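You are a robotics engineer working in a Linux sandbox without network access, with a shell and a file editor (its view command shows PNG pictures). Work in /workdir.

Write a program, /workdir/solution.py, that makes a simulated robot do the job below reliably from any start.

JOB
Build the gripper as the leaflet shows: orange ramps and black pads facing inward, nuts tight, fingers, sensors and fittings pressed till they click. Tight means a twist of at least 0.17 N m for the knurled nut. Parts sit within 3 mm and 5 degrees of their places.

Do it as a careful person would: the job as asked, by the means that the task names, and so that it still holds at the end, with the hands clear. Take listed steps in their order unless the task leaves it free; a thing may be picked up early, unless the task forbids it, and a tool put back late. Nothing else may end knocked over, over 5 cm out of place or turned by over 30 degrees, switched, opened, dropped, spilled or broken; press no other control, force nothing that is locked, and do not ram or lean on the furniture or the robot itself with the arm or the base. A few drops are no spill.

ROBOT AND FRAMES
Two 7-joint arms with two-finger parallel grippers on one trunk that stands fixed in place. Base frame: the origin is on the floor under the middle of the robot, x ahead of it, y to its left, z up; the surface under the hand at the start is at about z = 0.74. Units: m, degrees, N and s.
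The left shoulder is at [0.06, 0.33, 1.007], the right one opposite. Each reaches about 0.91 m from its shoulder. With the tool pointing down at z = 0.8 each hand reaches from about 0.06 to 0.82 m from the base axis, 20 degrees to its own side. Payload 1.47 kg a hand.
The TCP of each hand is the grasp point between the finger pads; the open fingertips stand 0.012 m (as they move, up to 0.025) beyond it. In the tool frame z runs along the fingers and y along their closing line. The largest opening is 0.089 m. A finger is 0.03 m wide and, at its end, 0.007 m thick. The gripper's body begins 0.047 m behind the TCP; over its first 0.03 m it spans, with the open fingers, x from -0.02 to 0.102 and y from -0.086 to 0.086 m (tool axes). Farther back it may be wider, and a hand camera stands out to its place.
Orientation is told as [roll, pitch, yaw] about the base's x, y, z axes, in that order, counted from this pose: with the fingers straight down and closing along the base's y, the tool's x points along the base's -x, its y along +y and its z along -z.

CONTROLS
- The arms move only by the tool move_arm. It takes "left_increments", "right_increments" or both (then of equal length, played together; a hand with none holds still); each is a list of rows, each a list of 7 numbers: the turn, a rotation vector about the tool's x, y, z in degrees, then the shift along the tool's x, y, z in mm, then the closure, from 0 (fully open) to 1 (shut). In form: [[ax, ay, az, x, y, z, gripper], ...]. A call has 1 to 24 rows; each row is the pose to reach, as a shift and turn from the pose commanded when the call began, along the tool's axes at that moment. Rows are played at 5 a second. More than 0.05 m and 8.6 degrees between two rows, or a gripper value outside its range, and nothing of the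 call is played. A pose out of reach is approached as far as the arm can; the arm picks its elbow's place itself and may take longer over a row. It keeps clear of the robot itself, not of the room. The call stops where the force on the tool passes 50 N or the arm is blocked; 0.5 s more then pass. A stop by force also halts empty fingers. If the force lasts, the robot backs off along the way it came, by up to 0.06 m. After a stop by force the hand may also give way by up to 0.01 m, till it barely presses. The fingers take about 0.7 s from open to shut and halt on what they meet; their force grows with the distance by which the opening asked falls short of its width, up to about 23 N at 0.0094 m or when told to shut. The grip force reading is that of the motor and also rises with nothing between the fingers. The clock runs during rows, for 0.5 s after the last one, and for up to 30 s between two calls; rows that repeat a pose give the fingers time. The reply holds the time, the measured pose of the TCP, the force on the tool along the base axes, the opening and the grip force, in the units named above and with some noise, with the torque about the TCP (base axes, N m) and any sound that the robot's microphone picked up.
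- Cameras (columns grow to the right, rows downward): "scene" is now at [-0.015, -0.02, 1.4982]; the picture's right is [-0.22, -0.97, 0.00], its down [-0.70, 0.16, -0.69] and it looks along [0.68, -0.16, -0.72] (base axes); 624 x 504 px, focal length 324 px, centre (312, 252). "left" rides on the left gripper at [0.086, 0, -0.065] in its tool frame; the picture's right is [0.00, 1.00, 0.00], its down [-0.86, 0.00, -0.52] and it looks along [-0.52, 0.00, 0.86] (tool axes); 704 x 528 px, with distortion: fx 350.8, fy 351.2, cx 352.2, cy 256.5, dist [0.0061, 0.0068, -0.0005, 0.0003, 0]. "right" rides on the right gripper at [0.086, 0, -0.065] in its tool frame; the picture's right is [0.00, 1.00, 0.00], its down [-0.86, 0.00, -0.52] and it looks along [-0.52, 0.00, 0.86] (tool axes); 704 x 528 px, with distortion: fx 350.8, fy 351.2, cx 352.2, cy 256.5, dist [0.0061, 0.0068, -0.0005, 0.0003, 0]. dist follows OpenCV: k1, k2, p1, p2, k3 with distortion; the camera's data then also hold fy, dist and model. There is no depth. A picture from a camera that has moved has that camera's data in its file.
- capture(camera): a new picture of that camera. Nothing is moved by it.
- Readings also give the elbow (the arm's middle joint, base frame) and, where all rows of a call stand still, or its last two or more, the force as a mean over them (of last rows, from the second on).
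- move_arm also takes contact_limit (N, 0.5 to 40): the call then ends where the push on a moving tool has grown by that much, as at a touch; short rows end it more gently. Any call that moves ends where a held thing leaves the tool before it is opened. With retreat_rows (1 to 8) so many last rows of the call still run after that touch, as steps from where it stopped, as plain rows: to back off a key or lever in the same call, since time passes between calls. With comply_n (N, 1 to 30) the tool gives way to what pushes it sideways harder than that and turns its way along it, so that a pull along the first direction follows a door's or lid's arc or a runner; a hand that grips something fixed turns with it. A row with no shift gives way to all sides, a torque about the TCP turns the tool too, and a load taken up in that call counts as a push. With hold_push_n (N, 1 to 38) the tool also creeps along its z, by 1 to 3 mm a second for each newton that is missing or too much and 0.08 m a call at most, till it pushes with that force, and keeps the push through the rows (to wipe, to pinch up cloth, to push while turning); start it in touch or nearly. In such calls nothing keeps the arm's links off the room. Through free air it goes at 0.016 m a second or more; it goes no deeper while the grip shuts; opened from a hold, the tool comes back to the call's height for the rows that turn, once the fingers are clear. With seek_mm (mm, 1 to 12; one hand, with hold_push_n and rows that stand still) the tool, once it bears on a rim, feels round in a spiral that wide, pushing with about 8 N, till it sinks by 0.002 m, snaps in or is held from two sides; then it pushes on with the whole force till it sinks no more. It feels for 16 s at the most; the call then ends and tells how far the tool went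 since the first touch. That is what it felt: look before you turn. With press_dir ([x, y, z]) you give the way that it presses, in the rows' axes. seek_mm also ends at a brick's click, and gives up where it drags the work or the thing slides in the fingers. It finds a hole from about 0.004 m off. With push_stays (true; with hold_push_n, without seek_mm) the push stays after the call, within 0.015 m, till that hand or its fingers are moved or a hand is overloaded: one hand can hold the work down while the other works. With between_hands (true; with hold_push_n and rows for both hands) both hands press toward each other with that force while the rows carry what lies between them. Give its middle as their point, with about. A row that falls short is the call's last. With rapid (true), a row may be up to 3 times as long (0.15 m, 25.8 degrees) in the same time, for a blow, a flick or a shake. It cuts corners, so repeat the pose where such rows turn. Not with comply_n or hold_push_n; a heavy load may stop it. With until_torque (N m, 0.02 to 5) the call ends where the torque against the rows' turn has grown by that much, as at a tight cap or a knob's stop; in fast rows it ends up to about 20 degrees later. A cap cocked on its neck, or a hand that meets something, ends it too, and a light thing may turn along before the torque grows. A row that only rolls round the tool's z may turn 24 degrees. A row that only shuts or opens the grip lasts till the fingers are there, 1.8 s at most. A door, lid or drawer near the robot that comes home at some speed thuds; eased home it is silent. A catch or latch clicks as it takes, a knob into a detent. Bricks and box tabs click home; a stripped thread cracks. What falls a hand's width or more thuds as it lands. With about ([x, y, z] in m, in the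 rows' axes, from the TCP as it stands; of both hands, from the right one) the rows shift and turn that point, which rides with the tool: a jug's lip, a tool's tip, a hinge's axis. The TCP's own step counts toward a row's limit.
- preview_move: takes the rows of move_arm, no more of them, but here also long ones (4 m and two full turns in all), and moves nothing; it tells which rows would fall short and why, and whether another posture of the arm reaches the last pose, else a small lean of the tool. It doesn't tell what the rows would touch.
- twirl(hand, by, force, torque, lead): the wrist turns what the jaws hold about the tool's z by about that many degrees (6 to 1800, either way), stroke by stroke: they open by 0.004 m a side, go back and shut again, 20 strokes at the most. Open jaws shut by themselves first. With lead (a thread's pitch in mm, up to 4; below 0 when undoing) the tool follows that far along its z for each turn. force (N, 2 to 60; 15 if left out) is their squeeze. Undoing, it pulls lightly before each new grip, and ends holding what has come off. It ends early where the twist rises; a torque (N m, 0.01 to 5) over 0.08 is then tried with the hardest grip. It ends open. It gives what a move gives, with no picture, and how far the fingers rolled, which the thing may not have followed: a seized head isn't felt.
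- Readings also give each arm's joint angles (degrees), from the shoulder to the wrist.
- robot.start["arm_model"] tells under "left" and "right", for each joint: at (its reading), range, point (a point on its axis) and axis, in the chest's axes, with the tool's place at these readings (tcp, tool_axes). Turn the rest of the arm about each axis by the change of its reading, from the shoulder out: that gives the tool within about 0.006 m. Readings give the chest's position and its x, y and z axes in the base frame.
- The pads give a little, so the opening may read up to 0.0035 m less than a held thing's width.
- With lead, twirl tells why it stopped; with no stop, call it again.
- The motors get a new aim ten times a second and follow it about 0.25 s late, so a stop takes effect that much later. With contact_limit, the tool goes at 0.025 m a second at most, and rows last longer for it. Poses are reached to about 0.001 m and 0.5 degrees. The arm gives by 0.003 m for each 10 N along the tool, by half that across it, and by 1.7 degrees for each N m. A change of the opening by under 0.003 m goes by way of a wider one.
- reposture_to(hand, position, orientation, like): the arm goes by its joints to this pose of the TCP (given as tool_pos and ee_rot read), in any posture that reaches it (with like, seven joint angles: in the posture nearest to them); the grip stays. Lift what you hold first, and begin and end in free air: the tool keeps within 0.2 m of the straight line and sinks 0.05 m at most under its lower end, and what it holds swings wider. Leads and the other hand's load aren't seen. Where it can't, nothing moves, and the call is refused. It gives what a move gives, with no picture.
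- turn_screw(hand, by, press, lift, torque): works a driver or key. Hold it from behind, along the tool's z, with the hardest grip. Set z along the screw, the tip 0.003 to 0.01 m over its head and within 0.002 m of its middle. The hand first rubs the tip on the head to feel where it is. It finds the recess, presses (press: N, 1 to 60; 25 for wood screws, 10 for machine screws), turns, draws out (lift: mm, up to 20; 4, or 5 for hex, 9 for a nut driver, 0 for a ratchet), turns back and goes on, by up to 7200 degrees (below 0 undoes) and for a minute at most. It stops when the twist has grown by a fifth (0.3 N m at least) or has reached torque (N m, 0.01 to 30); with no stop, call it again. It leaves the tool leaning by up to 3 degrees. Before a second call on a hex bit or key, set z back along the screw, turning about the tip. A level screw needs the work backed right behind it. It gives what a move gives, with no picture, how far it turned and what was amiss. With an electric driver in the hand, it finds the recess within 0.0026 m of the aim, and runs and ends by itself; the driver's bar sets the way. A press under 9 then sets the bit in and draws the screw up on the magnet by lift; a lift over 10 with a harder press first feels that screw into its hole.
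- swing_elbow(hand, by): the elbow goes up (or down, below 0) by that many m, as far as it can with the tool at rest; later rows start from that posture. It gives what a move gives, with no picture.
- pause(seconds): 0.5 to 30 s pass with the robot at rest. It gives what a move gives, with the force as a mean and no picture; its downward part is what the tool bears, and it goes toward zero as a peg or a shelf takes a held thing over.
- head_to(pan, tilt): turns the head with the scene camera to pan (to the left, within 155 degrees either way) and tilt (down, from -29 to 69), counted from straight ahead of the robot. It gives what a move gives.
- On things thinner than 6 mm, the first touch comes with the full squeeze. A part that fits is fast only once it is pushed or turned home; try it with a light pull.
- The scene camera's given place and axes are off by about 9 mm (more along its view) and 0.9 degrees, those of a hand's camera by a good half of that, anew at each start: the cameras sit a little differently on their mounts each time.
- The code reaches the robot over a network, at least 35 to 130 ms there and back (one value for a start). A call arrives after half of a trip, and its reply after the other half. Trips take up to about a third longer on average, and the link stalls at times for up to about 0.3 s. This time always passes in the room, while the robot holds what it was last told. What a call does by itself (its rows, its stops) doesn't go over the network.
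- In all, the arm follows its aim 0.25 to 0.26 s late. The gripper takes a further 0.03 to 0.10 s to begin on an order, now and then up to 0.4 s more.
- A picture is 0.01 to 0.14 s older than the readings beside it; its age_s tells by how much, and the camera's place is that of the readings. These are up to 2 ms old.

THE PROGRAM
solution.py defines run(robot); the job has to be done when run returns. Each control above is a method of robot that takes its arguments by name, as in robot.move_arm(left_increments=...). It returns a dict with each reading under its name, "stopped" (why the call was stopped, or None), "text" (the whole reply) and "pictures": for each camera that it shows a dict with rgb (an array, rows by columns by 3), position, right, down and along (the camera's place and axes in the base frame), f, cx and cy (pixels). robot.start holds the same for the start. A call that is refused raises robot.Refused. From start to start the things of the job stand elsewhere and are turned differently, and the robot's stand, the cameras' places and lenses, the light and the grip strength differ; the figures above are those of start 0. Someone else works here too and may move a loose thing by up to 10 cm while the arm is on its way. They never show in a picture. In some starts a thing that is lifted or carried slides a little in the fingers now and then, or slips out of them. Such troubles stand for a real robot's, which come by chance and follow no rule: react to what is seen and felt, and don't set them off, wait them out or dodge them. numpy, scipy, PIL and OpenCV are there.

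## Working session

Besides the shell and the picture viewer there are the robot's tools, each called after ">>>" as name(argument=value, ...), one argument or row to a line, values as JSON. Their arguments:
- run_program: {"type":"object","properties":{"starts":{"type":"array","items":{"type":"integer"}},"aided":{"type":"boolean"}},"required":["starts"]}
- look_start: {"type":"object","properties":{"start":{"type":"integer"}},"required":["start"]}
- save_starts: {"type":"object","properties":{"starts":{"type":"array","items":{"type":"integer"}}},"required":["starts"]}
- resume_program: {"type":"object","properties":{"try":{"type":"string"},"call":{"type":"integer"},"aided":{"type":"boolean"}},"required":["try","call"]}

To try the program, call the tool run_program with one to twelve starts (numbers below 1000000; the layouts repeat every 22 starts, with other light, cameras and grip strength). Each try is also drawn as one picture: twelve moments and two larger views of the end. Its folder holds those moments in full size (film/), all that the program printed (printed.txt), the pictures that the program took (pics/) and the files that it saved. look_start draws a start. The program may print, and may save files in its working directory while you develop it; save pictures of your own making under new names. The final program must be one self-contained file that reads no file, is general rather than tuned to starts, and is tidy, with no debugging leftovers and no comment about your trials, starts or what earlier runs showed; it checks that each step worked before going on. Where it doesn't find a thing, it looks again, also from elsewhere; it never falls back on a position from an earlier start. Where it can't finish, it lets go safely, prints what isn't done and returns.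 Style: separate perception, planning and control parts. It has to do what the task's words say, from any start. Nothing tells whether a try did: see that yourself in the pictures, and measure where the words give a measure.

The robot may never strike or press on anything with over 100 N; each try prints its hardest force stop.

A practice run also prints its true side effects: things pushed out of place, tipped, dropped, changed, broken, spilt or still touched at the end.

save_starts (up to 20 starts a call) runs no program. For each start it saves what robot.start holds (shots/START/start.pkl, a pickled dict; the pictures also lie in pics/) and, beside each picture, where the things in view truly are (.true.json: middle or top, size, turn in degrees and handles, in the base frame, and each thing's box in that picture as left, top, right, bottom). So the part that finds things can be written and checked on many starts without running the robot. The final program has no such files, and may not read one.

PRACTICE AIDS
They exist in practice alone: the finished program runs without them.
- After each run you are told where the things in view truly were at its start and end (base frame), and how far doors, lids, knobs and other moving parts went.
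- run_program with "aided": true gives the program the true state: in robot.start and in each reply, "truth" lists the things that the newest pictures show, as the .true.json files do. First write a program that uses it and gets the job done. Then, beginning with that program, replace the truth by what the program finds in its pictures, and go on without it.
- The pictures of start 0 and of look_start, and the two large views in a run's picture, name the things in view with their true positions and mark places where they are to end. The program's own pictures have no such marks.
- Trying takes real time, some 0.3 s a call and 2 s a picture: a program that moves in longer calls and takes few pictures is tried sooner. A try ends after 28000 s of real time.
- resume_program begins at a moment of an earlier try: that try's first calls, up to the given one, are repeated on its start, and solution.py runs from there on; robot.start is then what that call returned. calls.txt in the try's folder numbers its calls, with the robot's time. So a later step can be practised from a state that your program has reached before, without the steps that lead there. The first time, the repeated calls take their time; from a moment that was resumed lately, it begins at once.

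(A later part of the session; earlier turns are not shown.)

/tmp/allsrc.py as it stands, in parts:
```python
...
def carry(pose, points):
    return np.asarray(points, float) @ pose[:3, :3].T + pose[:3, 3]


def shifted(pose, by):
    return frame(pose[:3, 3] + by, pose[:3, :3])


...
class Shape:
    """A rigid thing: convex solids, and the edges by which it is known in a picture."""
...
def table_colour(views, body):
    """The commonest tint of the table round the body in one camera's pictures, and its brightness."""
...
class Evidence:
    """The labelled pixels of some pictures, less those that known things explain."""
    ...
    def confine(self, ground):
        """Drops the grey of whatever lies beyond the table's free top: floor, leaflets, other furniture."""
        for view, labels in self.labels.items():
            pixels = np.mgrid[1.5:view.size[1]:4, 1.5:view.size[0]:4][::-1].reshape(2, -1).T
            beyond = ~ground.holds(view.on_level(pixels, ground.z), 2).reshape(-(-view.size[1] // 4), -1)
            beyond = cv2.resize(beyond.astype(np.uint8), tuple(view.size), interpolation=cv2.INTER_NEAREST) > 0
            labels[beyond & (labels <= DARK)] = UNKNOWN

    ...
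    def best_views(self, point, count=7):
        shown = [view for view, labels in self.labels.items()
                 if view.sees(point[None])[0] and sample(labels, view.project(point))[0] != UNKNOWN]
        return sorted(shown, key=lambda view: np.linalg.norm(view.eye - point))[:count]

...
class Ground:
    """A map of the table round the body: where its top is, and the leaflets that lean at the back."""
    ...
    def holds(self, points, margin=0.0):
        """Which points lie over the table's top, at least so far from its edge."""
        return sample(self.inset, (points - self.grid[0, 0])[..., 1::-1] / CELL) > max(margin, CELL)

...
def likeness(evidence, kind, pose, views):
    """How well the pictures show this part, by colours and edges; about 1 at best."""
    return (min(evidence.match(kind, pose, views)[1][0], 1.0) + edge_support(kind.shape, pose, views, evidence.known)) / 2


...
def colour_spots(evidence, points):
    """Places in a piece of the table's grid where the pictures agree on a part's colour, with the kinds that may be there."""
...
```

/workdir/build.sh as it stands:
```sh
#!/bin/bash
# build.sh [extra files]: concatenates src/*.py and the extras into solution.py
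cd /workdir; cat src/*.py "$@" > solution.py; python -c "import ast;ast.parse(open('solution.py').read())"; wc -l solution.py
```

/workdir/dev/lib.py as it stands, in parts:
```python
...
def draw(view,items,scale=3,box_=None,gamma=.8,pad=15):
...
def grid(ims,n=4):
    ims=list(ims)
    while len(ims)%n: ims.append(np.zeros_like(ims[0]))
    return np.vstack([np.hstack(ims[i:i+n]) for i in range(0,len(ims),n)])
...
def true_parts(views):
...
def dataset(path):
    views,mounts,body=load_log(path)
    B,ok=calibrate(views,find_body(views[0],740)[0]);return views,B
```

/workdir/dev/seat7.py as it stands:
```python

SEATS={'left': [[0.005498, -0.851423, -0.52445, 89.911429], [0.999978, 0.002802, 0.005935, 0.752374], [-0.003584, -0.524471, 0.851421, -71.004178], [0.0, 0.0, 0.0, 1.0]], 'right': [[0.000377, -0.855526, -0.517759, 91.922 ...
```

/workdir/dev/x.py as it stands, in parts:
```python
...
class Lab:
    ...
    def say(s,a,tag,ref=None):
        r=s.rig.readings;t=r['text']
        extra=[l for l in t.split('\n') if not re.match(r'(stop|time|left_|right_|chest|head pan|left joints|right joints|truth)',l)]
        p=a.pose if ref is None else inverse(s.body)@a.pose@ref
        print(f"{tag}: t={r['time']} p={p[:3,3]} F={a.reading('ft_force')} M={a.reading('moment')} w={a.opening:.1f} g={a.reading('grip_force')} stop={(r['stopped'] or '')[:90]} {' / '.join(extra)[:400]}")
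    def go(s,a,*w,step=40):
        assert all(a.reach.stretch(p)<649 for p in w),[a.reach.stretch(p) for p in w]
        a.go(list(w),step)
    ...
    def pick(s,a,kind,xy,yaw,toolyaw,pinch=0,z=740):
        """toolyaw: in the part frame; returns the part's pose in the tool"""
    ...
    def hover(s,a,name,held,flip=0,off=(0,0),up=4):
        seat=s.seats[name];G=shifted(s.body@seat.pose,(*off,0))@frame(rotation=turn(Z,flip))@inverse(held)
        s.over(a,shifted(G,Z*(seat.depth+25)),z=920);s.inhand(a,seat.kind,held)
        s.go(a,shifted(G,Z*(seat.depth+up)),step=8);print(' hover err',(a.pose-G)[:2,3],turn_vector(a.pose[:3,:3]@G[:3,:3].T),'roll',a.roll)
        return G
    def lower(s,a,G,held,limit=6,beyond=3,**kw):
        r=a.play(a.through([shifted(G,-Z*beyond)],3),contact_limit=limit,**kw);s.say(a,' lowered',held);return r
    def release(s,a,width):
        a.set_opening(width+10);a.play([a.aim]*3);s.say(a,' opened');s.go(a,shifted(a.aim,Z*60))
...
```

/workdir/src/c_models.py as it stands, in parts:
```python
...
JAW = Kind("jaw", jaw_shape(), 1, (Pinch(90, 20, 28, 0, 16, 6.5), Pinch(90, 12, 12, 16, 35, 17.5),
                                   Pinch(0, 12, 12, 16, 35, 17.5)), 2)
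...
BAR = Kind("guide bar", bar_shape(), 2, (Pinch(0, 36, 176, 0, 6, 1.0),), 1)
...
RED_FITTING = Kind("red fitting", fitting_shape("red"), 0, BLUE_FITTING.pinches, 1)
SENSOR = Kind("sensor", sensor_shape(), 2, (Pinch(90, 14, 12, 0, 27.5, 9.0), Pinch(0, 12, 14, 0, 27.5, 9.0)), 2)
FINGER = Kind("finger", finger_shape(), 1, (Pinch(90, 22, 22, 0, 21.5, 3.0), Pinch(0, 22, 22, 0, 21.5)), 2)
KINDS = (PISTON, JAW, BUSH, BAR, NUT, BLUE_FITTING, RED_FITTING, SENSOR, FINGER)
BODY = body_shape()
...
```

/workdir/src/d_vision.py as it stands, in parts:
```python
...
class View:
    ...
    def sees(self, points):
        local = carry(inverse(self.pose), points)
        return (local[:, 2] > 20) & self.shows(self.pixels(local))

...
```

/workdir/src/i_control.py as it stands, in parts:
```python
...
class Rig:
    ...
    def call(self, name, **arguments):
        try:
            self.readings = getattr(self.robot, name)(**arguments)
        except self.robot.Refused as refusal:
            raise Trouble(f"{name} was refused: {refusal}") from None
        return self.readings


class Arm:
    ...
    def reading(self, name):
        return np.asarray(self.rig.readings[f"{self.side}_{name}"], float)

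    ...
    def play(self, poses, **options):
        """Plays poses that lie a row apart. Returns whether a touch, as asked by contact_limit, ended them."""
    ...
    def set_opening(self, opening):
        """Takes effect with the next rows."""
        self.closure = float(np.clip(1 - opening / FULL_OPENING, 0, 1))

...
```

>>> resume_program(
  try="015_start7",
  call=128,
  aided=true,
)

```text
start 7: the program ran to its end; ended at 340 s after 10 calls; force stops 0; side effects: none; picture: runs/016_start7/film.png
truly, at the start (base frame, m): brass piston middle [0.476, 0.085, 0.752], turned 53.0 degrees; guide bar middle [0.478, -0.128, 0.757], turned -99.0 degrees; sliding jaw middle [0.683, 0.008, 0.758], turned 23.0 degrees; spacer bush middle [0.678, -0.05, 0.748], turned -141.0 degrees; sliding jaw middle [0.526, -0.357, 0.758], turned 57.0 degrees; spacer bush middle [0.55, -0.224, 0.748], turned -173.0 degrees; gripper finger middle [0.75, -0.122, 0.766], turned -70.0 degrees; knurled nut middle [0.462, 0.024, 0.748], turned -131.0 degrees; jaw sensor middle [0.547, -0.112, 0.754], turned -86.0 degrees; blue air fitting middle [0.508, 0.038, 0.753], turned 49.0 degrees; gripper finger middle [0.742, -0.332, 0.766], turned -166.0 degrees; knurled nut middle [0.701, -0.141, 0.748], turned 100.0 degrees; jaw sensor middle [0.689, -0.302, 0.754], turned 63.0 degrees; red air fitting middle [0.501, -0.255, 0.753], turned 40.0 degrees; yellow fuse plug middle [0.55, -0.51, 0.753], turned -90.0 degrees; blue relay middle [0.62, -0.51, 0.76], turned -90.0 degrees
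truly, at the end (base frame, m): brass piston middle [0.63, -0.14, 0.804], turned 53.0 degrees; guide bar middle [0.63, -0.14, 0.811], turned -90.0 degrees; sliding jaw middle [0.63, -0.111, 0.81], turned 90.0 degrees; sliding jaw middle [0.63, -0.169, 0.81], turned -90.0 degrees; spacer bush middle [0.63, -0.216, 0.8], turned -172.0 degrees; gripper finger middle [0.75, -0.122, 0.766], turned -70.0 degrees; knurled nut middle [0.462, 0.024, 0.748], turned -131.0 degrees; jaw sensor middle [0.547, -0.112, 0.754], turned -86.0 degrees; blue air fitting middle [0.508, 0.038, 0.753], turned 49.0 degrees; gripper finger middle [0.742, -0.332, 0.766], turned -166.0 degrees; knurled nut middle [0.63, -0.216, 0.824], turned 112.0 degrees; jaw sensor middle [0.689, -0.302, 0.754], turned 63.0 degrees; red air fitting middle [0.501, -0.255, 0.753], turned 40.0 degrees; gripper leaflet middle [0.907, -0.116, 0.873], turned -90.0 degrees; blue relay middle [0.62, -0.51, 0.76], turned -90.0 degrees; blue relay middle [0.695, -0.51, 0.76], turned -90.0 degrees
twirl: t=256.8 p=[  0.7  -76.25  79.5 ] F=[0.6 0.6 0.6] M=[ 0.01 -0.02  0.02] w=37.7 g=0.0 stop= fingers rolled: 360.0 / strokes: 4
{'stopped': None, 'time': 256.8, 'head pan, tilt': [-8.7, 50.2], 'fingers rolled': 360.0, 'strokes': 4} [  0.3  -0.3 179.8] 20.7
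time: 256.8
left_tool_pos: [0.3294, 0.4493, 1.0197]
left_ee_rot: [-0.1, 0.2, 90.1]
left_ft_force: [-0.6, 0.2, -0.3]
left_mean force: [0.1, 0.01, -0.03]
left_moment: [-0.01, 0.0, -0.01]
left_grip_width: 0.0225
left_grip_force: 0.0
left_joint angles: [125.4, 40.4, -156.9, 139.9, 15.2, 78.6, -129.6]
left_elbow: [-0.0125, 0.1935, 1.2624]
right_tool_pos: [0.6303, -0.2161, 0.8479]
right_ee_rot: [0.3, -0.3, 179.8]
right_ft_force: [0.6, 0.6, 0.6]
right_mean force: [0.14, 0.09, -0.17]
right_moment: [0.01, -0.02, 0.02]
right_grip_width: 0.0377
right_grip_force: 0.0
right_joint angles: [-7.9, 30.7, 22.9, 97.9, -14.3, 54.7, 20.7]
right_elbow: [0.2544, -0.3354, 1.2338]
chest position: [0.0001, -0.0001, 1.007]
chest axes: [[1.0, 0.0, 0.0], [0.0, 1.0, 0.0], [0.0, 0.0, 1.0]]
head pan, tilt: [-8.7, 50.2]
fingers rolled: 360.0
strokes: 4
[('knurled nut', [0.462, 0.024, 0.748], -131.0), ('knurled nut', [0.63, -0.216, 0.827], 112.0)]
twirl: t=284.2 p=[  0.25 -76.35  78.5 ] F=[-0.1 -0.4 -0.7] M=[-0.04  0.04 -0.03] w=35.6 g=0.0 stop= fingers rolled: 360.0 / strokes: 4
{'stopped': None, 'time': 284.2, 'head pan, tilt': [-8.7, 50.2], 'fingers rolled': 360.0, 'strokes': 4} [  0.3  -0.6 179.7] 17.1
[('knurled nut', [0.462, 0.024, 0.748], -131.0), ('knurled nut', [0.63, -0.216, 0.826], 112.0)]
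twirl: t=311.8 p=[ -0.25 -76.2   77.6 ] F=[-0.5  0.6  0.4] M=[-0.01  0.    0.01] w=35.6 g=0.1 stop= fingers rolled: 360.0 / strokes: 4
{'stopped': None, 'time': 311.8, 'head pan, tilt': [-8.7, 50.2], 'fingers rolled': 360.0, 'strokes': 4} [  0.6  -0.6 179.3] 15.9
[('knurled nut', [0.462, 0.024, 0.748], -131.0), ('knurled nut', [0.63, -0.216, 0.825], 112.0)]
twirl: t=339.3 p=[  0.3 -76.3  76.6] F=[ 0.2 -0.1  0.3] M=[0.   0.03 0.01] w=35.6 g=0.1 stop= fingers rolled: 360.0 / strokes: 4
{'stopped': None, 'time': 339.3, 'head pan, tilt': [-8.7, 50.2], 'fingers rolled': 360.0, 'strokes': 4} [  1.   -0.3 179.2] 15.3
[('knurled nut', [0.462, 0.024, 0.748], -131.0), ('knurled nut', [0.63, -0.216, 0.824], 112.0)]
```

```bash
cd /workdir; tail -3 runs/016_start7/calls.txt; cat > dev/x2.py <<'E'
def run(robot):
    s=Lab(robot);L,R=s.L,s.R
    h=np.array([[1.0, -0.0, 0.0, 0.553], [-0.0, -1.0, 0.0, 0.0], [0.0, 0.0, -1.0, 28.399], [0.0, 0.0, 0.0, 1.0]])
    for i,(by,tq) in enumerate([(1440,.25),(90,.25),(90,.4)]):
        r=s.rig.call('twirl',hand='right',by=by,force=15,torque=tq,lead=1)
        s.say(R,'twirl',h);print({k:v for k,v in r.items() if not k.startswith(('left','right','text','pict','truth','chest'))}, R.reading('ee_rot'),R.roll)
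        T=robot.capture(camera='right').get('truth') or []
        print([t for t in T if 'nut' in t['name']][-1])
E
./build.sh dev/seat7.py dev/x.py dev/x2.py
```

```text
136 311.9 s capture
137 339.3 s twirl
138 339.4 s capture
1233 solution.py
```

View /workdir/runs/016_start7/film.png

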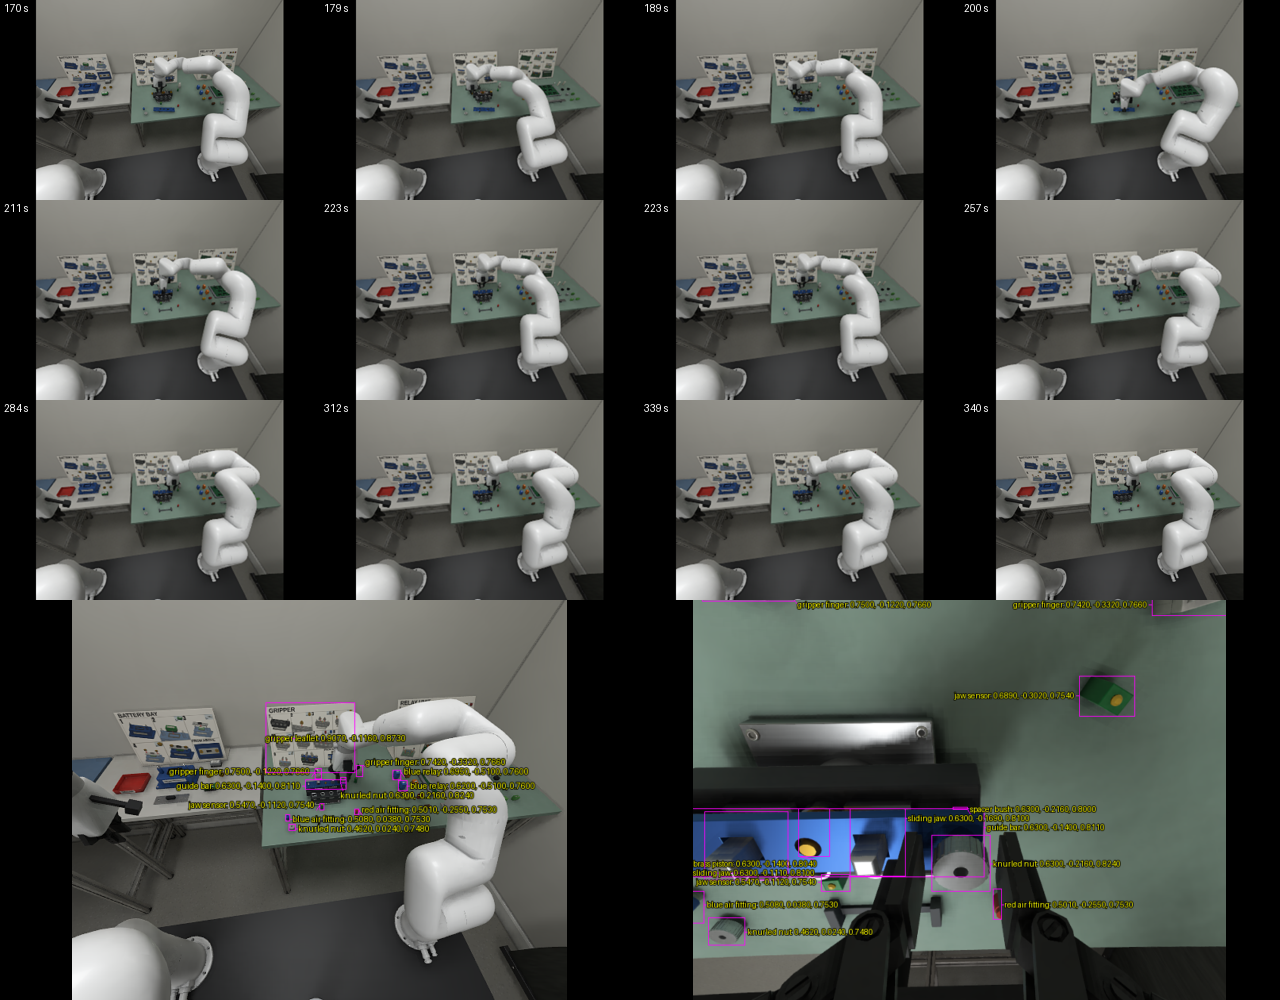

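>>> resume_program(
  try="016_start7",
  call=137,
  aided=true,
)

```text
start 7: the program ran to its end; ended at 422 s after 8 calls; force stops 0; side effects: none; picture: runs/017_start7/film.png
truly, at the start (base frame, m): brass piston middle [0.476, 0.085, 0.752], turned 53.0 degrees; guide bar middle [0.478, -0.128, 0.757], turned -99.0 degrees; sliding jaw middle [0.683, 0.008, 0.758], turned 23.0 degrees; spacer bush middle [0.678, -0.05, 0.748], turned -141.0 degrees; sliding jaw middle [0.526, -0.357, 0.758], turned 57.0 degrees; spacer bush middle [0.55, -0.224, 0.748], turned -173.0 degrees; gripper finger middle [0.75, -0.122, 0.766], turned -70.0 degrees; knurled nut middle [0.462, 0.024, 0.748], turned -131.0 degrees; jaw sensor middle [0.547, -0.112, 0.754], turned -86.0 degrees; blue air fitting middle [0.508, 0.038, 0.753], turned 49.0 degrees; gripper finger middle [0.742, -0.332, 0.766], turned -166.0 degrees; knurled nut middle [0.701, -0.141, 0.748], turned 100.0 degrees; jaw sensor middle [0.689, -0.302, 0.754], turned 63.0 degrees; red air fitting middle [0.501, -0.255, 0.753], turned 40.0 degrees; yellow fuse plug middle [0.55, -0.51, 0.753], turned -90.0 degrees; blue relay middle [0.62, -0.51, 0.76], turned -90.0 degrees
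truly, at the end (base frame, m): brass piston middle [0.63, -0.14, 0.804], turned 53.0 degrees; guide bar middle [0.63, -0.14, 0.811], turned -90.0 degrees; sliding jaw middle [0.63, -0.111, 0.81], turned 90.0 degrees; sliding jaw middle [0.63, -0.169, 0.81], turned -90.0 degrees; spacer bush middle [0.63, -0.216, 0.8], turned -173.0 degrees; gripper finger middle [0.75, -0.122, 0.766], turned -70.0 degrees; knurled nut middle [0.462, 0.024, 0.748], turned -131.0 degrees; jaw sensor middle [0.547, -0.112, 0.754], turned -86.0 degrees; blue air fitting middle [0.508, 0.038, 0.753], turned 49.0 degrees; gripper finger middle [0.742, -0.332, 0.766], turned -166.0 degrees; knurled nut middle [0.63, -0.216, 0.822], turned 67.0 degrees; jaw sensor middle [0.689, -0.302, 0.754], turned 63.0 degrees; red air fitting middle [0.501, -0.255, 0.753], turned 40.0 degrees; gripper leaflet middle [0.907, -0.116, 0.873], turned -90.0 degrees; blue relay middle [0.62, -0.51, 0.76], turned -90.0 degrees; blue relay middle [0.695, -0.51, 0.76], turned -90.0 degrees
twirl: t=395.7 p=[  1.1  -76.27  73.81] F=[ 0.3 -0.4  0.5] M=[0.01 0.   0.  ] w=35.6 g=0.0 stop=the twist at the wrist rose to the torque asked for fingers rolled: 752.0 / strokes: 7
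{'stopped': 'the twist at the wrist rose to the torque asked for', 'time': 395.7, 'head pan, tilt': [-8.7, 50.2], 'fingers rolled': 752.0, 'strokes': 7} [   1.5   -0.1 -172.5] 7.2
{'name': 'knurled nut', 'centre': [0.63, -0.216, 0.822], 'size': [0.025, 0.025, 0.016], 'yaw': 75.0, 'tilt': 0, 'foot_top_z': [0.814, 0.83]}
twirl: t=407.3 p=[  1.13 -76.31  73.5 ] F=[-0.7 -1.4  0.7] M=[-0.03  0.    0.01] w=35.1 g=0.0 stop=the twist at the wrist rose to the torque asked for fingers rolled: 1.0 / strokes: 2
{'stopped': 'the twist at the wrist rose to the torque asked for', 'time': 407.3, 'head pan, tilt': [-8.7, 50.2], 'fingers rolled': 1.0, 'strokes': 2} [   0.9   -0.1 -176.1] 9.9
{'name': 'knurled nut', 'centre': [0.63, -0.216, 0.822], 'size': [0.025, 0.025, 0.016], 'yaw': 71.0, 'tilt': 0, 'foot_top_z': [0.814, 0.83]}
twirl: t=422.2 p=[ -0.16 -76.69  72.32] F=[ 0.3 -0.5  0.6] M=[-0.02 -0.01  0.  ] w=35.1 g=0.0 stop= fingers rolled: 90.0 / strokes: 3
{'stopped': None, 'time': 422.2, 'head pan, tilt': [-8.7, 50.2], 'fingers rolled': 90.0, 'strokes': 3} [-0.2  1.1 92.3] 95.3
{'name': 'knurled nut', 'centre': [0.63, -0.216, 0.822], 'size': [0.025, 0.025, 0.016], 'yaw': 67.0, 'tilt': 0, 'foot_top_z': [0.814, 0.83]}
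```

```bash
cd /workdir; tail -8 runs/017_start7/calls.txt; cat > dev/x2.py <<'E'
def run(robot):
    s=Lab(robot);L,R=s.L,s.R
    R.set_opening(36);s.go(R,shifted(R.aim,Z*60))
    def tr(n):
        T=robot.capture(camera='right').get('truth') or []
        print('   ',[(t['name'],t['centre'],t['yaw'],t['tilt']) for t in T if n in t['name']])
    def steps(G,h):
        s.lower(R,G,h)
        for i in range(12):
            R.play([shifted(R.aim,-Z*1.5)]*3);s.say(R,f'  step',h)
            if 'heard' in s.rig.readings['text'] or R.reading('ft_force')[2]>32: break
        R.play([shifted(R.aim,-Z*1.5)]*3);s.say(R,f'  more',h)
        R.play([shifted(R.aim,Z*(R.reading('ft_force')[2]*.3))]*3);s.say(R,f'  eased',h)
        for i in range(2):
            R.play([shifted(R.aim,Z*1.5)]*3);s.say(R,f'  pull',h)
        R.play([shifted(R.aim,-Z*3)]*3);s.say(R,f'  back',h)
    h=s.pick(R,RED_FITTING,(501,-255),0,180)
    G=s.hover(R,'red fitting',h);steps(G,h);s.release(R,16);tr('red air')
    h=s.pick(R,SENSOR,(689,-302),153,0)
    G=s.hover(R,'right sensor',h,flip=180);steps(G,h);s.release(R,14);tr('sensor')
    h=s.pick(R,FINGER,np.array((742,-332))-np.array([.97,.24]),14,180)
    G=s.hover(R,'right finger',h);steps(G,h);s.release(R,22);tr('finger')
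E
./build.sh dev/seat7.py dev/x.py dev/x2.py
```

```text
138 339.4 s capture
139 339.6 s capture
140 395.7 s twirl
141 395.9 s capture
142 407.3 s twirl
143 407.4 s capture
144 422.2 s twirl
145 422.4 s capture
1247 solution.py
```

>>> resume_program(
  try="017_start7",
  call=142,
  aided=true,
)

```text
start 7: the program ran to its end; ended at 525 s after 85 calls; force stops 0; side effects: none; picture: runs/018_start7/film.png
truly, at the start (base frame, m): brass piston middle [0.476, 0.085, 0.752], turned 53.0 degrees; guide bar middle [0.478, -0.128, 0.757], turned -99.0 degrees; sliding jaw middle [0.683, 0.008, 0.758], turned 23.0 degrees; spacer bush middle [0.678, -0.05, 0.748], turned -141.0 degrees; sliding jaw middle [0.526, -0.357, 0.758], turned 57.0 degrees; spacer bush middle [0.55, -0.224, 0.748], turned -173.0 degrees; gripper finger middle [0.75, -0.122, 0.766], turned -70.0 degrees; knurled nut middle [0.462, 0.024, 0.748], turned -131.0 degrees; jaw sensor middle [0.547, -0.112, 0.754], turned -86.0 degrees; blue air fitting middle [0.508, 0.038, 0.753], turned 49.0 degrees; gripper finger middle [0.742, -0.332, 0.766], turned -166.0 degrees; knurled nut middle [0.701, -0.141, 0.748], turned 100.0 degrees; jaw sensor middle [0.689, -0.302, 0.754], turned 63.0 degrees; red air fitting middle [0.501, -0.255, 0.753], turned 40.0 degrees; yellow fuse plug middle [0.55, -0.51, 0.753], turned -90.0 degrees; blue relay middle [0.62, -0.51, 0.76], turned -90.0 degrees
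truly, at the end (base frame, m): brass piston middle [0.63, -0.14, 0.804], turned 53.0 degrees; guide bar middle [0.63, -0.14, 0.811], turned -90.0 degrees; sliding jaw middle [0.63, -0.111, 0.81], turned 90.0 degrees; spacer bush middle [0.63, -0.064, 0.8], turned -141.0 degrees; gripper finger middle [0.75, -0.122, 0.766], turned -70.0 degrees; knurled nut middle [0.462, 0.024, 0.748], turned -131.0 degrees; jaw sensor middle [0.547, -0.112, 0.754], turned -86.0 degrees; blue air fitting middle [0.508, 0.038, 0.753], turned 49.0 degrees; gripper finger middle [0.63, -0.17, 0.841], turned -90.0 degrees; knurled nut middle [0.63, -0.216, 0.822], turned 71.0 degrees; jaw sensor middle [0.59, -0.196, 0.798], turned 90.0 degrees; red air fitting middle [0.59, -0.159, 0.797], turned 40.0 degrees; gripper leaflet middle [0.907, -0.116, 0.873], turned -90.0 degrees; blue relay middle [0.62, -0.51, 0.76], turned -90.0 degrees; blue relay middle [0.695, -0.51, 0.76], turned -90.0 degrees; yellow fuse plug middle [0.55, -0.51, 0.753], turned -90.0 degrees
p=[ 740.4 -332.9  767.6] F=[-0.9 -0.3  0.7] M=[ 0.02 -0.03  0.  ] w=22.1 g=25.1 stop= 
 held [ 0.31 -0.51 27.6 ]
 lifted: t=490.9 p=[ 740.6 -332.7  827.6] F=[ 0.1 -0.7 -0.6] M=[-0.03  0.03  0.03] w=22.1 g=24.8 stop= 
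 in hand [-0.26 -0.    1.31  0.85] [0.34 1.   0.46 0.52] 0.62
 hover err [-0.2   0.21] [-0.1  0.  -0.2] roll -66.9
 lowered: t=499.1 p=[  0.4  -31.89  75.3 ] F=[-0.1  0.1  0.2] M=[0.09 0.03 0.  ] w=22.1 g=25.3 stop=stopped in row 8 (right hand): the force on the tool changed by as much as was asked; the  heard: snap
  step: t=500.3 p=[  0.4  -31.89  75.3 ] F=[-1.8  0.2  3. ] M=[0.06 0.02 0.  ] w=22.1 g=24.9 stop= 
  step: t=501.6 p=[  0.4  -31.79  75.3 ] F=[-2.1 -1.4  5.8] M=[0.07 0.11 0.  ] w=22.1 g=24.6 stop= 
  step: t=502.9 p=[  0.5  -31.79  75.3 ] F=[-2.4 -1.2  7.7] M=[ 0.11  0.13 -0.01] w=22.1 g=24.6 stop= 
  step: t=504.1 p=[  0.5  -31.69  75.3 ] F=[-4.7 -1.7 11.3] M=[ 0.07  0.21 -0.02] w=22.1 g=25.1 stop= 
  step: t=505.4 p=[  0.6  -31.69  75.2 ] F=[-4.6 -3.5 12.4] M=[0.06 0.23 0.01] w=22.1 g=25.0 stop= 
  step: t=506.6 p=[  0.55 -31.59  75.2 ] F=[-6.  -2.6 14. ] M=[ 0.09  0.25 -0.03] w=22.1 g=24.7 stop= 
  step: t=507.9 p=[  0.6  -31.59  75.2 ] F=[-7.5 -2.9 17.2] M=[0.03 0.31 0.  ] w=22.1 g=25.0 stop= 
  step: t=509.2 p=[  0.7  -31.59  75.1 ] F=[-8.3 -2.7 18.9] M=[0.06 0.33 0.  ] w=22.1 g=25.0 stop= 
  step: t=510.4 p=[  0.7  -31.64  75.1 ] F=[-10.7  -3.3  21.8] M=[-0.07  0.33  0.01] w=22.1 g=25.2 stop= 
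  step: t=511.7 p=[  0.6  -31.59  74.7 ] F=[-12.   -3.8  24.2] M=[-0.07  0.35  0.02] w=22.1 g=24.6 stop= 
  step: t=512.9 p=[  0.55 -30.84  71.8 ] F=[-10.6  -3.3  22. ] M=[-0.03  0.36  0.06] w=22.1 g=24.9 stop= 
  step: t=514.2 p=[  0.55 -30.84  71.8 ] F=[-12.4  -3.4  23.2] M=[-0.09  0.38  0.05] w=22.1 g=25.1 stop= 
  more: t=515.5 p=[  0.55 -30.84  71.8 ] F=[-14.3  -3.4  25.8] M=[-0.07  0.45  0.04] w=22.1 g=24.9 stop= 
  eased: t=516.7 p=[  0.45 -30.94  71.8 ] F=[-5.8 -0.7 13.3] M=[-0.03  0.15  0.02] w=22.1 g=25.1 stop= 
  pull: t=518.0 p=[  0.45 -30.94  71.8 ] F=[-4.4 -0.1 12.2] M=[-0.01  0.13  0.05] w=22.1 g=25.0 stop= 
  pull: t=519.3 p=[  0.35 -30.94  71.8 ] F=[-4.1  0.   8.4] M=[-0.01  0.07  0.05] w=22.1 g=24.7 stop= 
  back: t=520.5 p=[  0.45 -30.94  71.8 ] F=[-6.2 -0.5 12.9] M=[-0.03  0.19  0.01] w=22.1 g=24.8 stop= 
 opened: t=522.9 p=[ 630.2 -171.2  839.5] F=[ 0.5 -0.7 -0.7] M=[ 0.03 -0.01  0.03] w=32.5 g=0.0 stop= 
    [('gripper finger', [0.75, -0.122, 0.766], -70.0, 0), ('gripper finger', [0.63, -0.17, 0.841], -90.0, 0)]
```

```bash
cd /workdir; sed -n '/red air/,$p' /dev/null; tail -75 runs/018_start7/printed.txt | head -52 | cut -c1-230 | sed 's/stopped in row.*the  /TOUCH /'
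```

```text
red fitting seen [ 0.36 -0.45] 0.8 roll 10.0
 at grasp err [-0.26 -0.25  0.55] [ 0.1  0.2 -0. ]
 shut: t=417.4 p=[ 501.1 -255.7  774.5] F=[ 0.3  0.4 -0.3] M=[ 0.01 -0.02 -0.05] w=15.9 g=24.8 stop= 
 held [ 0.38 -0.19 34.5 ]
 lifted: t=418.9 p=[ 501.5 -256.   834.4] F=[-0.1  0.4  0. ] M=[ 0.   -0.02  0.03] w=15.9 g=24.5 stop= 
 in hand [-0.1   0.02  0.57  0.2 ] [0.73 0.13 0.71 0.98] 0.82
 hover err [ 0.28 -0.7 ] [-0.2 -0.2 -0.1] roll 20.8
 lowered: t=425.2 p=[-39.8  -19.42  49.2 ] F=[0.3 0.1 0.2] M=[0.03 0.   0.03] w=15.9 g=25.1 stop=TOUCH 
  step: t=426.5 p=[-39.7  -19.52  47.7 ] F=[-0.5  0.   0.3] M=[-0.05  0.03  0.01] w=15.9 g=24.7 stop= 
  step: t=427.8 p=[-39.8  -19.42  46.4 ] F=[-0.3 -0.7 -1. ] M=[-0.01  0.   -0.02] w=15.9 g=25.4 stop= 
  step: t=429.0 p=[-39.7  -19.12  45.1 ] F=[-1.4  0.9  2.6] M=[ 0.   -0.01  0.01] w=15.9 g=24.9 stop= 
  step: t=430.3 p=[-39.96 -19.16  44.1 ] F=[-0.7 -0.8  3.4] M=[0.07 0.03 0.  ] w=15.9 g=24.7 stop= heard: snap
  more: t=431.5 p=[-39.9  -19.22  44.1 ] F=[-3.3 -1.4  6.1] M=[0.06 0.07 0.01] w=15.9 g=24.8 stop= 
  eased: t=432.8 p=[-39.86 -19.22  44.1 ] F=[-2.5 -0.6  3.2] M=[ 0.07  0.06 -0.04] w=15.9 g=24.8 stop= 
  pull: t=434.1 p=[-39.92 -19.16  44.1 ] F=[-2.1  0.4 -0.8] M=[ 0.06  0.08 -0.02] w=15.9 g=24.6 stop= 
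  pull: t=435.3 p=[-39.9  -19.16  44.1 ] F=[ 1.1  1.5 -6.1] M=[ 0.09 -0.04 -0.03] w=15.9 g=24.7 stop= 
  back: t=436.6 p=[-39.92 -19.22  44.1 ] F=[-4.6 -0.6  0.8] M=[ 0.06  0.09 -0.01] w=15.9 g=24.8 stop= 
 opened: t=438.9 p=[ 589.6 -159.1  818.6] F=[ 0.8 -0.4  0.6] M=[ 0.01 -0.04 -0.03] w=25.5 g=0.1 stop= 
    [('red air fitting', [0.59, -0.159, 0.797], 40.0, 0)]
clearance sensor 15.0
sensor seen [-0.22  0.39 -0.45] 1.0 roll 29.0
 at grasp err [-0.18 -0.29  0.28] [-0.09  0.05 -0.05]
 shut: t=448.2 p=[ 688.6 -301.9  774.2] F=[ 0.   0.4 -0.7] M=[0. 0. 0.] w=13.8 g=25.2 stop= 
 held [ 0.02 -0.4  34.2 ]
 lifted: t=449.6 p=[ 688.8 -303.   834.5] F=[0.  0.3 0.5] M=[-0.02 -0.02 -0.02] w=13.8 g=25.3 stop= 
 in hand [-0.75  0.07  0.75  0.86] [0.87 0.15 1.04 0.98] 0.88
 hover err [0.72 0.  ] [ 0.1 -0.1 -0.1] roll 16.1
 lowered: t=456.2 p=[-40.48 -56.4   44.1 ] F=[0.6 0.5 0.5] M=[-0.04 -0.01 -0.04] w=13.8 g=25.2 stop=TOUCH heard: snap
  step: t=457.5 p=[-40.48 -56.3   44.1 ] F=[-1.3 -1.5  2.4] M=[-0.06  0.04 -0.04] w=13.8 g=24.6 stop= 
  step: t=458.7 p=[-40.48 -56.3   44.1 ] F=[-3.5 -1.8  5.6] M=[-0.1   0.09 -0.09] w=13.8 g=24.8 stop= 
  step: t=460.0 p=[-40.42 -56.24  44.1 ] F=[-4.2 -1.9  9.9] M=[-0.09  0.13 -0.09] w=13.8 g=25.0 stop= 
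  step: t=461.2 p=[-40.42 -56.24  44.1 ] F=[-5.  -1.7 10.8] M=[-0.04  0.12 -0.06] w=13.8 g=25.1 stop= 
  step: t=462.5 p=[-40.42 -56.3   44.1 ] F=[-8.2 -3.5 14.5] M=[-0.07  0.17 -0.02] w=13.8 g=24.9 stop= 
  step: t=463.7 p=[-40.42 -56.3   44.1 ] F=[-9.1 -2.8 17.3] M=[-0.05  0.23 -0.09] w=13.8 g=24.8 stop= 
  step: t=465.0 p=[-40.38 -56.3   44.1 ] F=[-13.3  -3.5  20.1] M=[-0.09  0.26 -0.05] w=13.8 g=24.8 stop= 
  step: t=466.3 p=[-40.42 -56.3   44.  ] F=[-11.8  -3.6  22.3] M=[-0.06  0.27 -0.03] w=13.8 g=24.8 stop= 
  step: t=467.5 p=[-39.46 -56.2   42.8 ] F=[-12.2  -3.2  23.3] M=[-0.09  0.23 -0.04] w=13.8 g=24.8 stop= 
  step: t=468.8 p=[-39.16 -56.    42.1 ] F=[-11.9  -3.7  23.7] M=[-0.11  0.27 -0.03] w=13.8 g=24.9 stop= 
  step: t=470.0 p=[-39.16 -56.    42.1 ] F=[-11.7  -4.2  24.8] M=[-0.13  0.38  0.01] w=13.8 g=24.9 stop= 
  step: t=471.3 p=[-39.22 -56.    42.  ] F=[-12.8  -3.9  27.7] M=[-0.13  0.54 -0.05] w=13.8 g=24.7 stop= 
  more: t=472.5 p=[-39.28 -56.    42.  ] F=[-17.6  -4.9  32.1] M=[-0.08  0.47 -0.03] w=13.8 g=25.1 stop= 
  eased: t=473.8 p=[-39.22 -56.    42.  ] F=[-4.2 -1.8 13.3] M=[-0.07  0.25 -0.05] w=13.8 g=24.7 stop= 
  pull: t=475.1 p=[-39.22 -56.    42.  ] F=[-4.1 -1.3 12.2] M=[-0.06  0.22 -0.03] w=13.8 g=24.9 stop= 
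  pull: t=476.3 p=[-39.22 -56.    42.1 ] F=[-2.5 -0.9  8.7] M=[-0.08  0.11 -0.03] w=13.8 g=24.9 stop= heard: pop
  back: t=477.6 p=[-39.22 -56.    42.  ] F=[-4.7 -2.6 14.2] M=[-0.05  0.25 -0.02] w=13.8 g=24.9 stop= 
 opened: t=479.9 p=[ 590.6 -195.9  816.2] F=[-1.   0.1 -0.9] M=[-0.01  0.02  0.02] w=24.0 g=0.1 stop= 
    [('jaw sensor', [0.547, -0.112, 0.754], -86.0, 0), ('jaw sensor', [0.59, -0.196, 0.798], 90.0, 0)]
clearance finger 15.0
finger seen [-0.37 -0.07 -0.04] 0.67 roll -12.5
 at grasp err [-0.26 -0.69 -0.32] [ 0.05 -0.19  0.14]
 shut: t=489.5 p=[ 740.4 -332.9  767.6] F=[-0.9 -0.3  0.7] M=[ 0.02 -0.03  0.  ] w=22.1 g=25.1 stop= 
 held [ 0.31 -0.51 27.6 ]
```

```bash
cd /workdir; cat > /tmp/t1.py <<'E'
exec(open('/workdir/dev/lib.py').read())
ims=[]
for n in (110,124,126,127,130,113):
    views,B=dataset(f'runs/012_start{n}/log.pkl')
    B_,parts,inset,lf,cl=pickle.load(open(f'dev/scene_{n}.pkl','rb'))
    P=[p for k,p in parts if KINDS[k] is BAR][0];m=carry(P,BAR.shape.middle)
    print(n,(m-B[:3,3]).round(1),P[:3,2].round(2),P[:3,1].round(2),carry(P,BAR.shape.points)[:,2].min()-740)
    vs=[v for v in views if v.sees(carry(P,BAR.shape.points)).mean()>.7]
    vs=sorted(vs,key=lambda v:-(v.eye-m)[0])
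    for v in [vs[0],vs[1],vs[-1]]: ims.append(cv2.resize(draw(v,[(Shape(BAR.shape.solids,outlined=[],marks=[BAR.shape.samples[::8]]),P)],420,gamma=.6,pad=25),(420,420))[60:360])
cv2.imwrite('/tmp/o.png',grid(ims,3))
E
python /tmp/t1.py
```

```text
110 [-176.7   15.8   11. ] [-0.47 -0.    0.88] [-0.  1. -0.] -0.08643049252202673
124 [-175.6  -22.6   11.6] [-0.5   0.    0.87] [ 0.  1. -0.] 0.130689978496207
126 [-175.8   19.8   11.9] [-0.51  0.02  0.86] [ 0.04  1.   -0.  ] 0.02778000800708469
127 [-154.2  -82.1   12.7] [-0.51 -0.22  0.83] [-0.39  0.92  0.  ] 0.5862387043072204
130 [-142.6   42.8   16.6] [-0.02 -0.11  0.99] [0.05 0.99 0.11] 3.5303714589772426
113 [-103.7   -6.4    2.8] [-0.01 -0.    1.  ] [-0.04  1.   -0.  ] -0.44514055348099646
```

View /tmp/o.png

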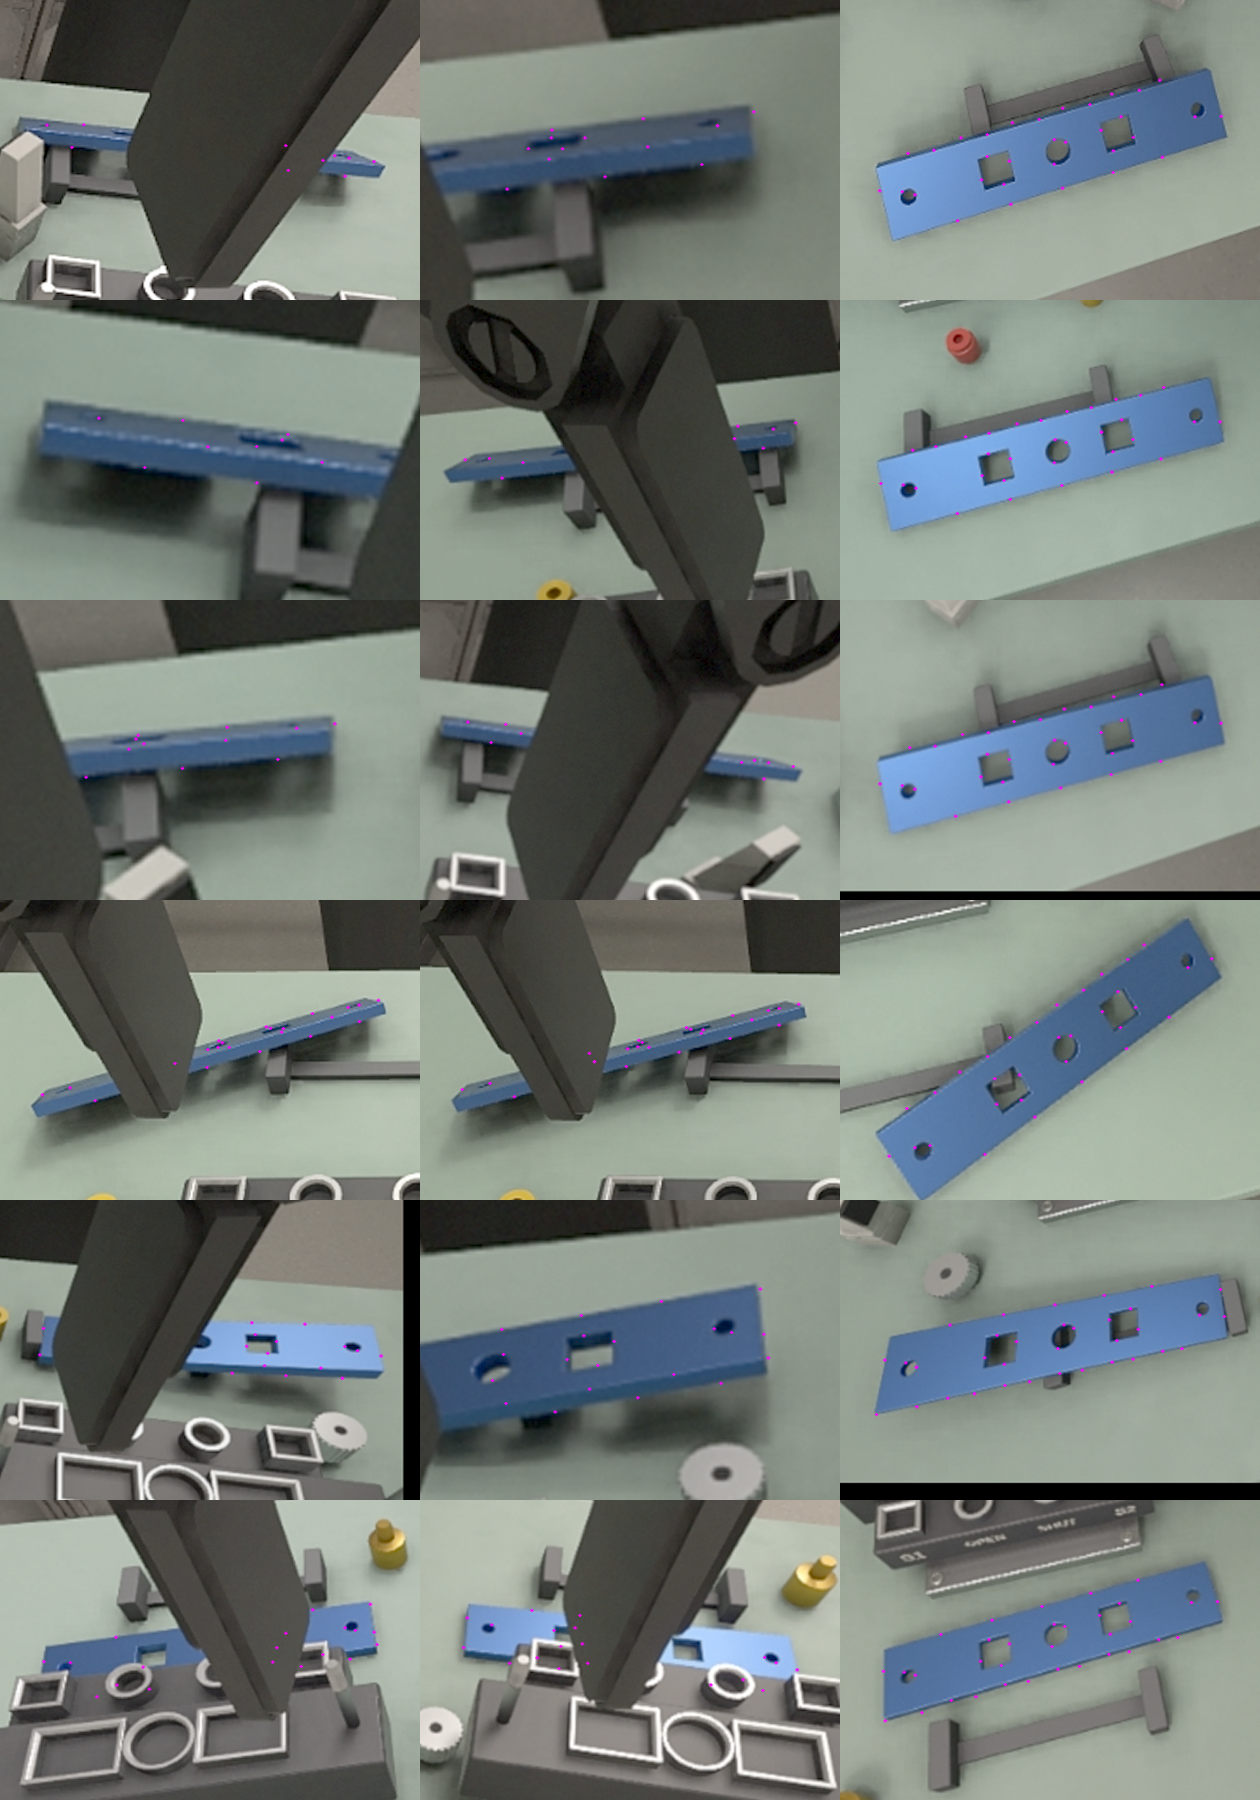

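```bash
cd /workdir; cat > /tmp/t2.py <<'E'
exec(open('/workdir/dev/lib.py').read())
views,B=dataset('runs/012_start112/log.pkl')
for m in {v.mount for v in views}: m.table_tint,m.table_brightness=table_colour([v for v in views if v.mount is m],B)
ev=Evidence(views,[(BODY,B)]);G=Ground(ev,B);ev.confine(G)
k,P,t=[x for x in true_parts(views) if x[0] is JAW and x[1][1,3]<B[1,3]-250][0]
vs=ev.best_views(carry(P,k.shape.middle));print(len(vs),[round(np.linalg.norm(v.eye-P[:3,3])) for v in vs],likeness(ev,k,P,vs))
pal=np.array([(0,0,0),(0,90,0),(200,200,200),(60,60,60),(0,0,255),(0,128,255),(0,255,255),(0,255,0),(255,0,0)],'u1')
ims=[]
for v in vs:
    ims.append(cv2.resize(draw(v,[(k.shape,P)],200),(200,200)))
    r=v.rgb;v.rgb=pal[ev.labels[v]][...,::-1];ims.append(cv2.resize(draw(v,[(k.shape,P)],200),(200,200)));v.rgb=r
cv2.imwrite('/tmp/o.png',grid(ims,6))
print([(s-P[:3,3],[q.name for q in ks]) for s,ks in colour_spots(ev,G.grid) if np.linalg.norm(s-P[:3,3])<40], G.holds(P[None,:3,3]))
E
python /tmp/t2.py
```

```text
5 [324, 349, 409, 420, 621] 0.4848877905939708
[(array([-1.09,  1.16, -0.11]), ['jaw', 'nut', 'finger']), (array([ 0.32, -6.97, -0.11]), ['jaw', 'nut', 'finger']), (array([  5.16, -14.31,  -0.11]), ['jaw', 'nut', 'finger'])] [ True]
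```

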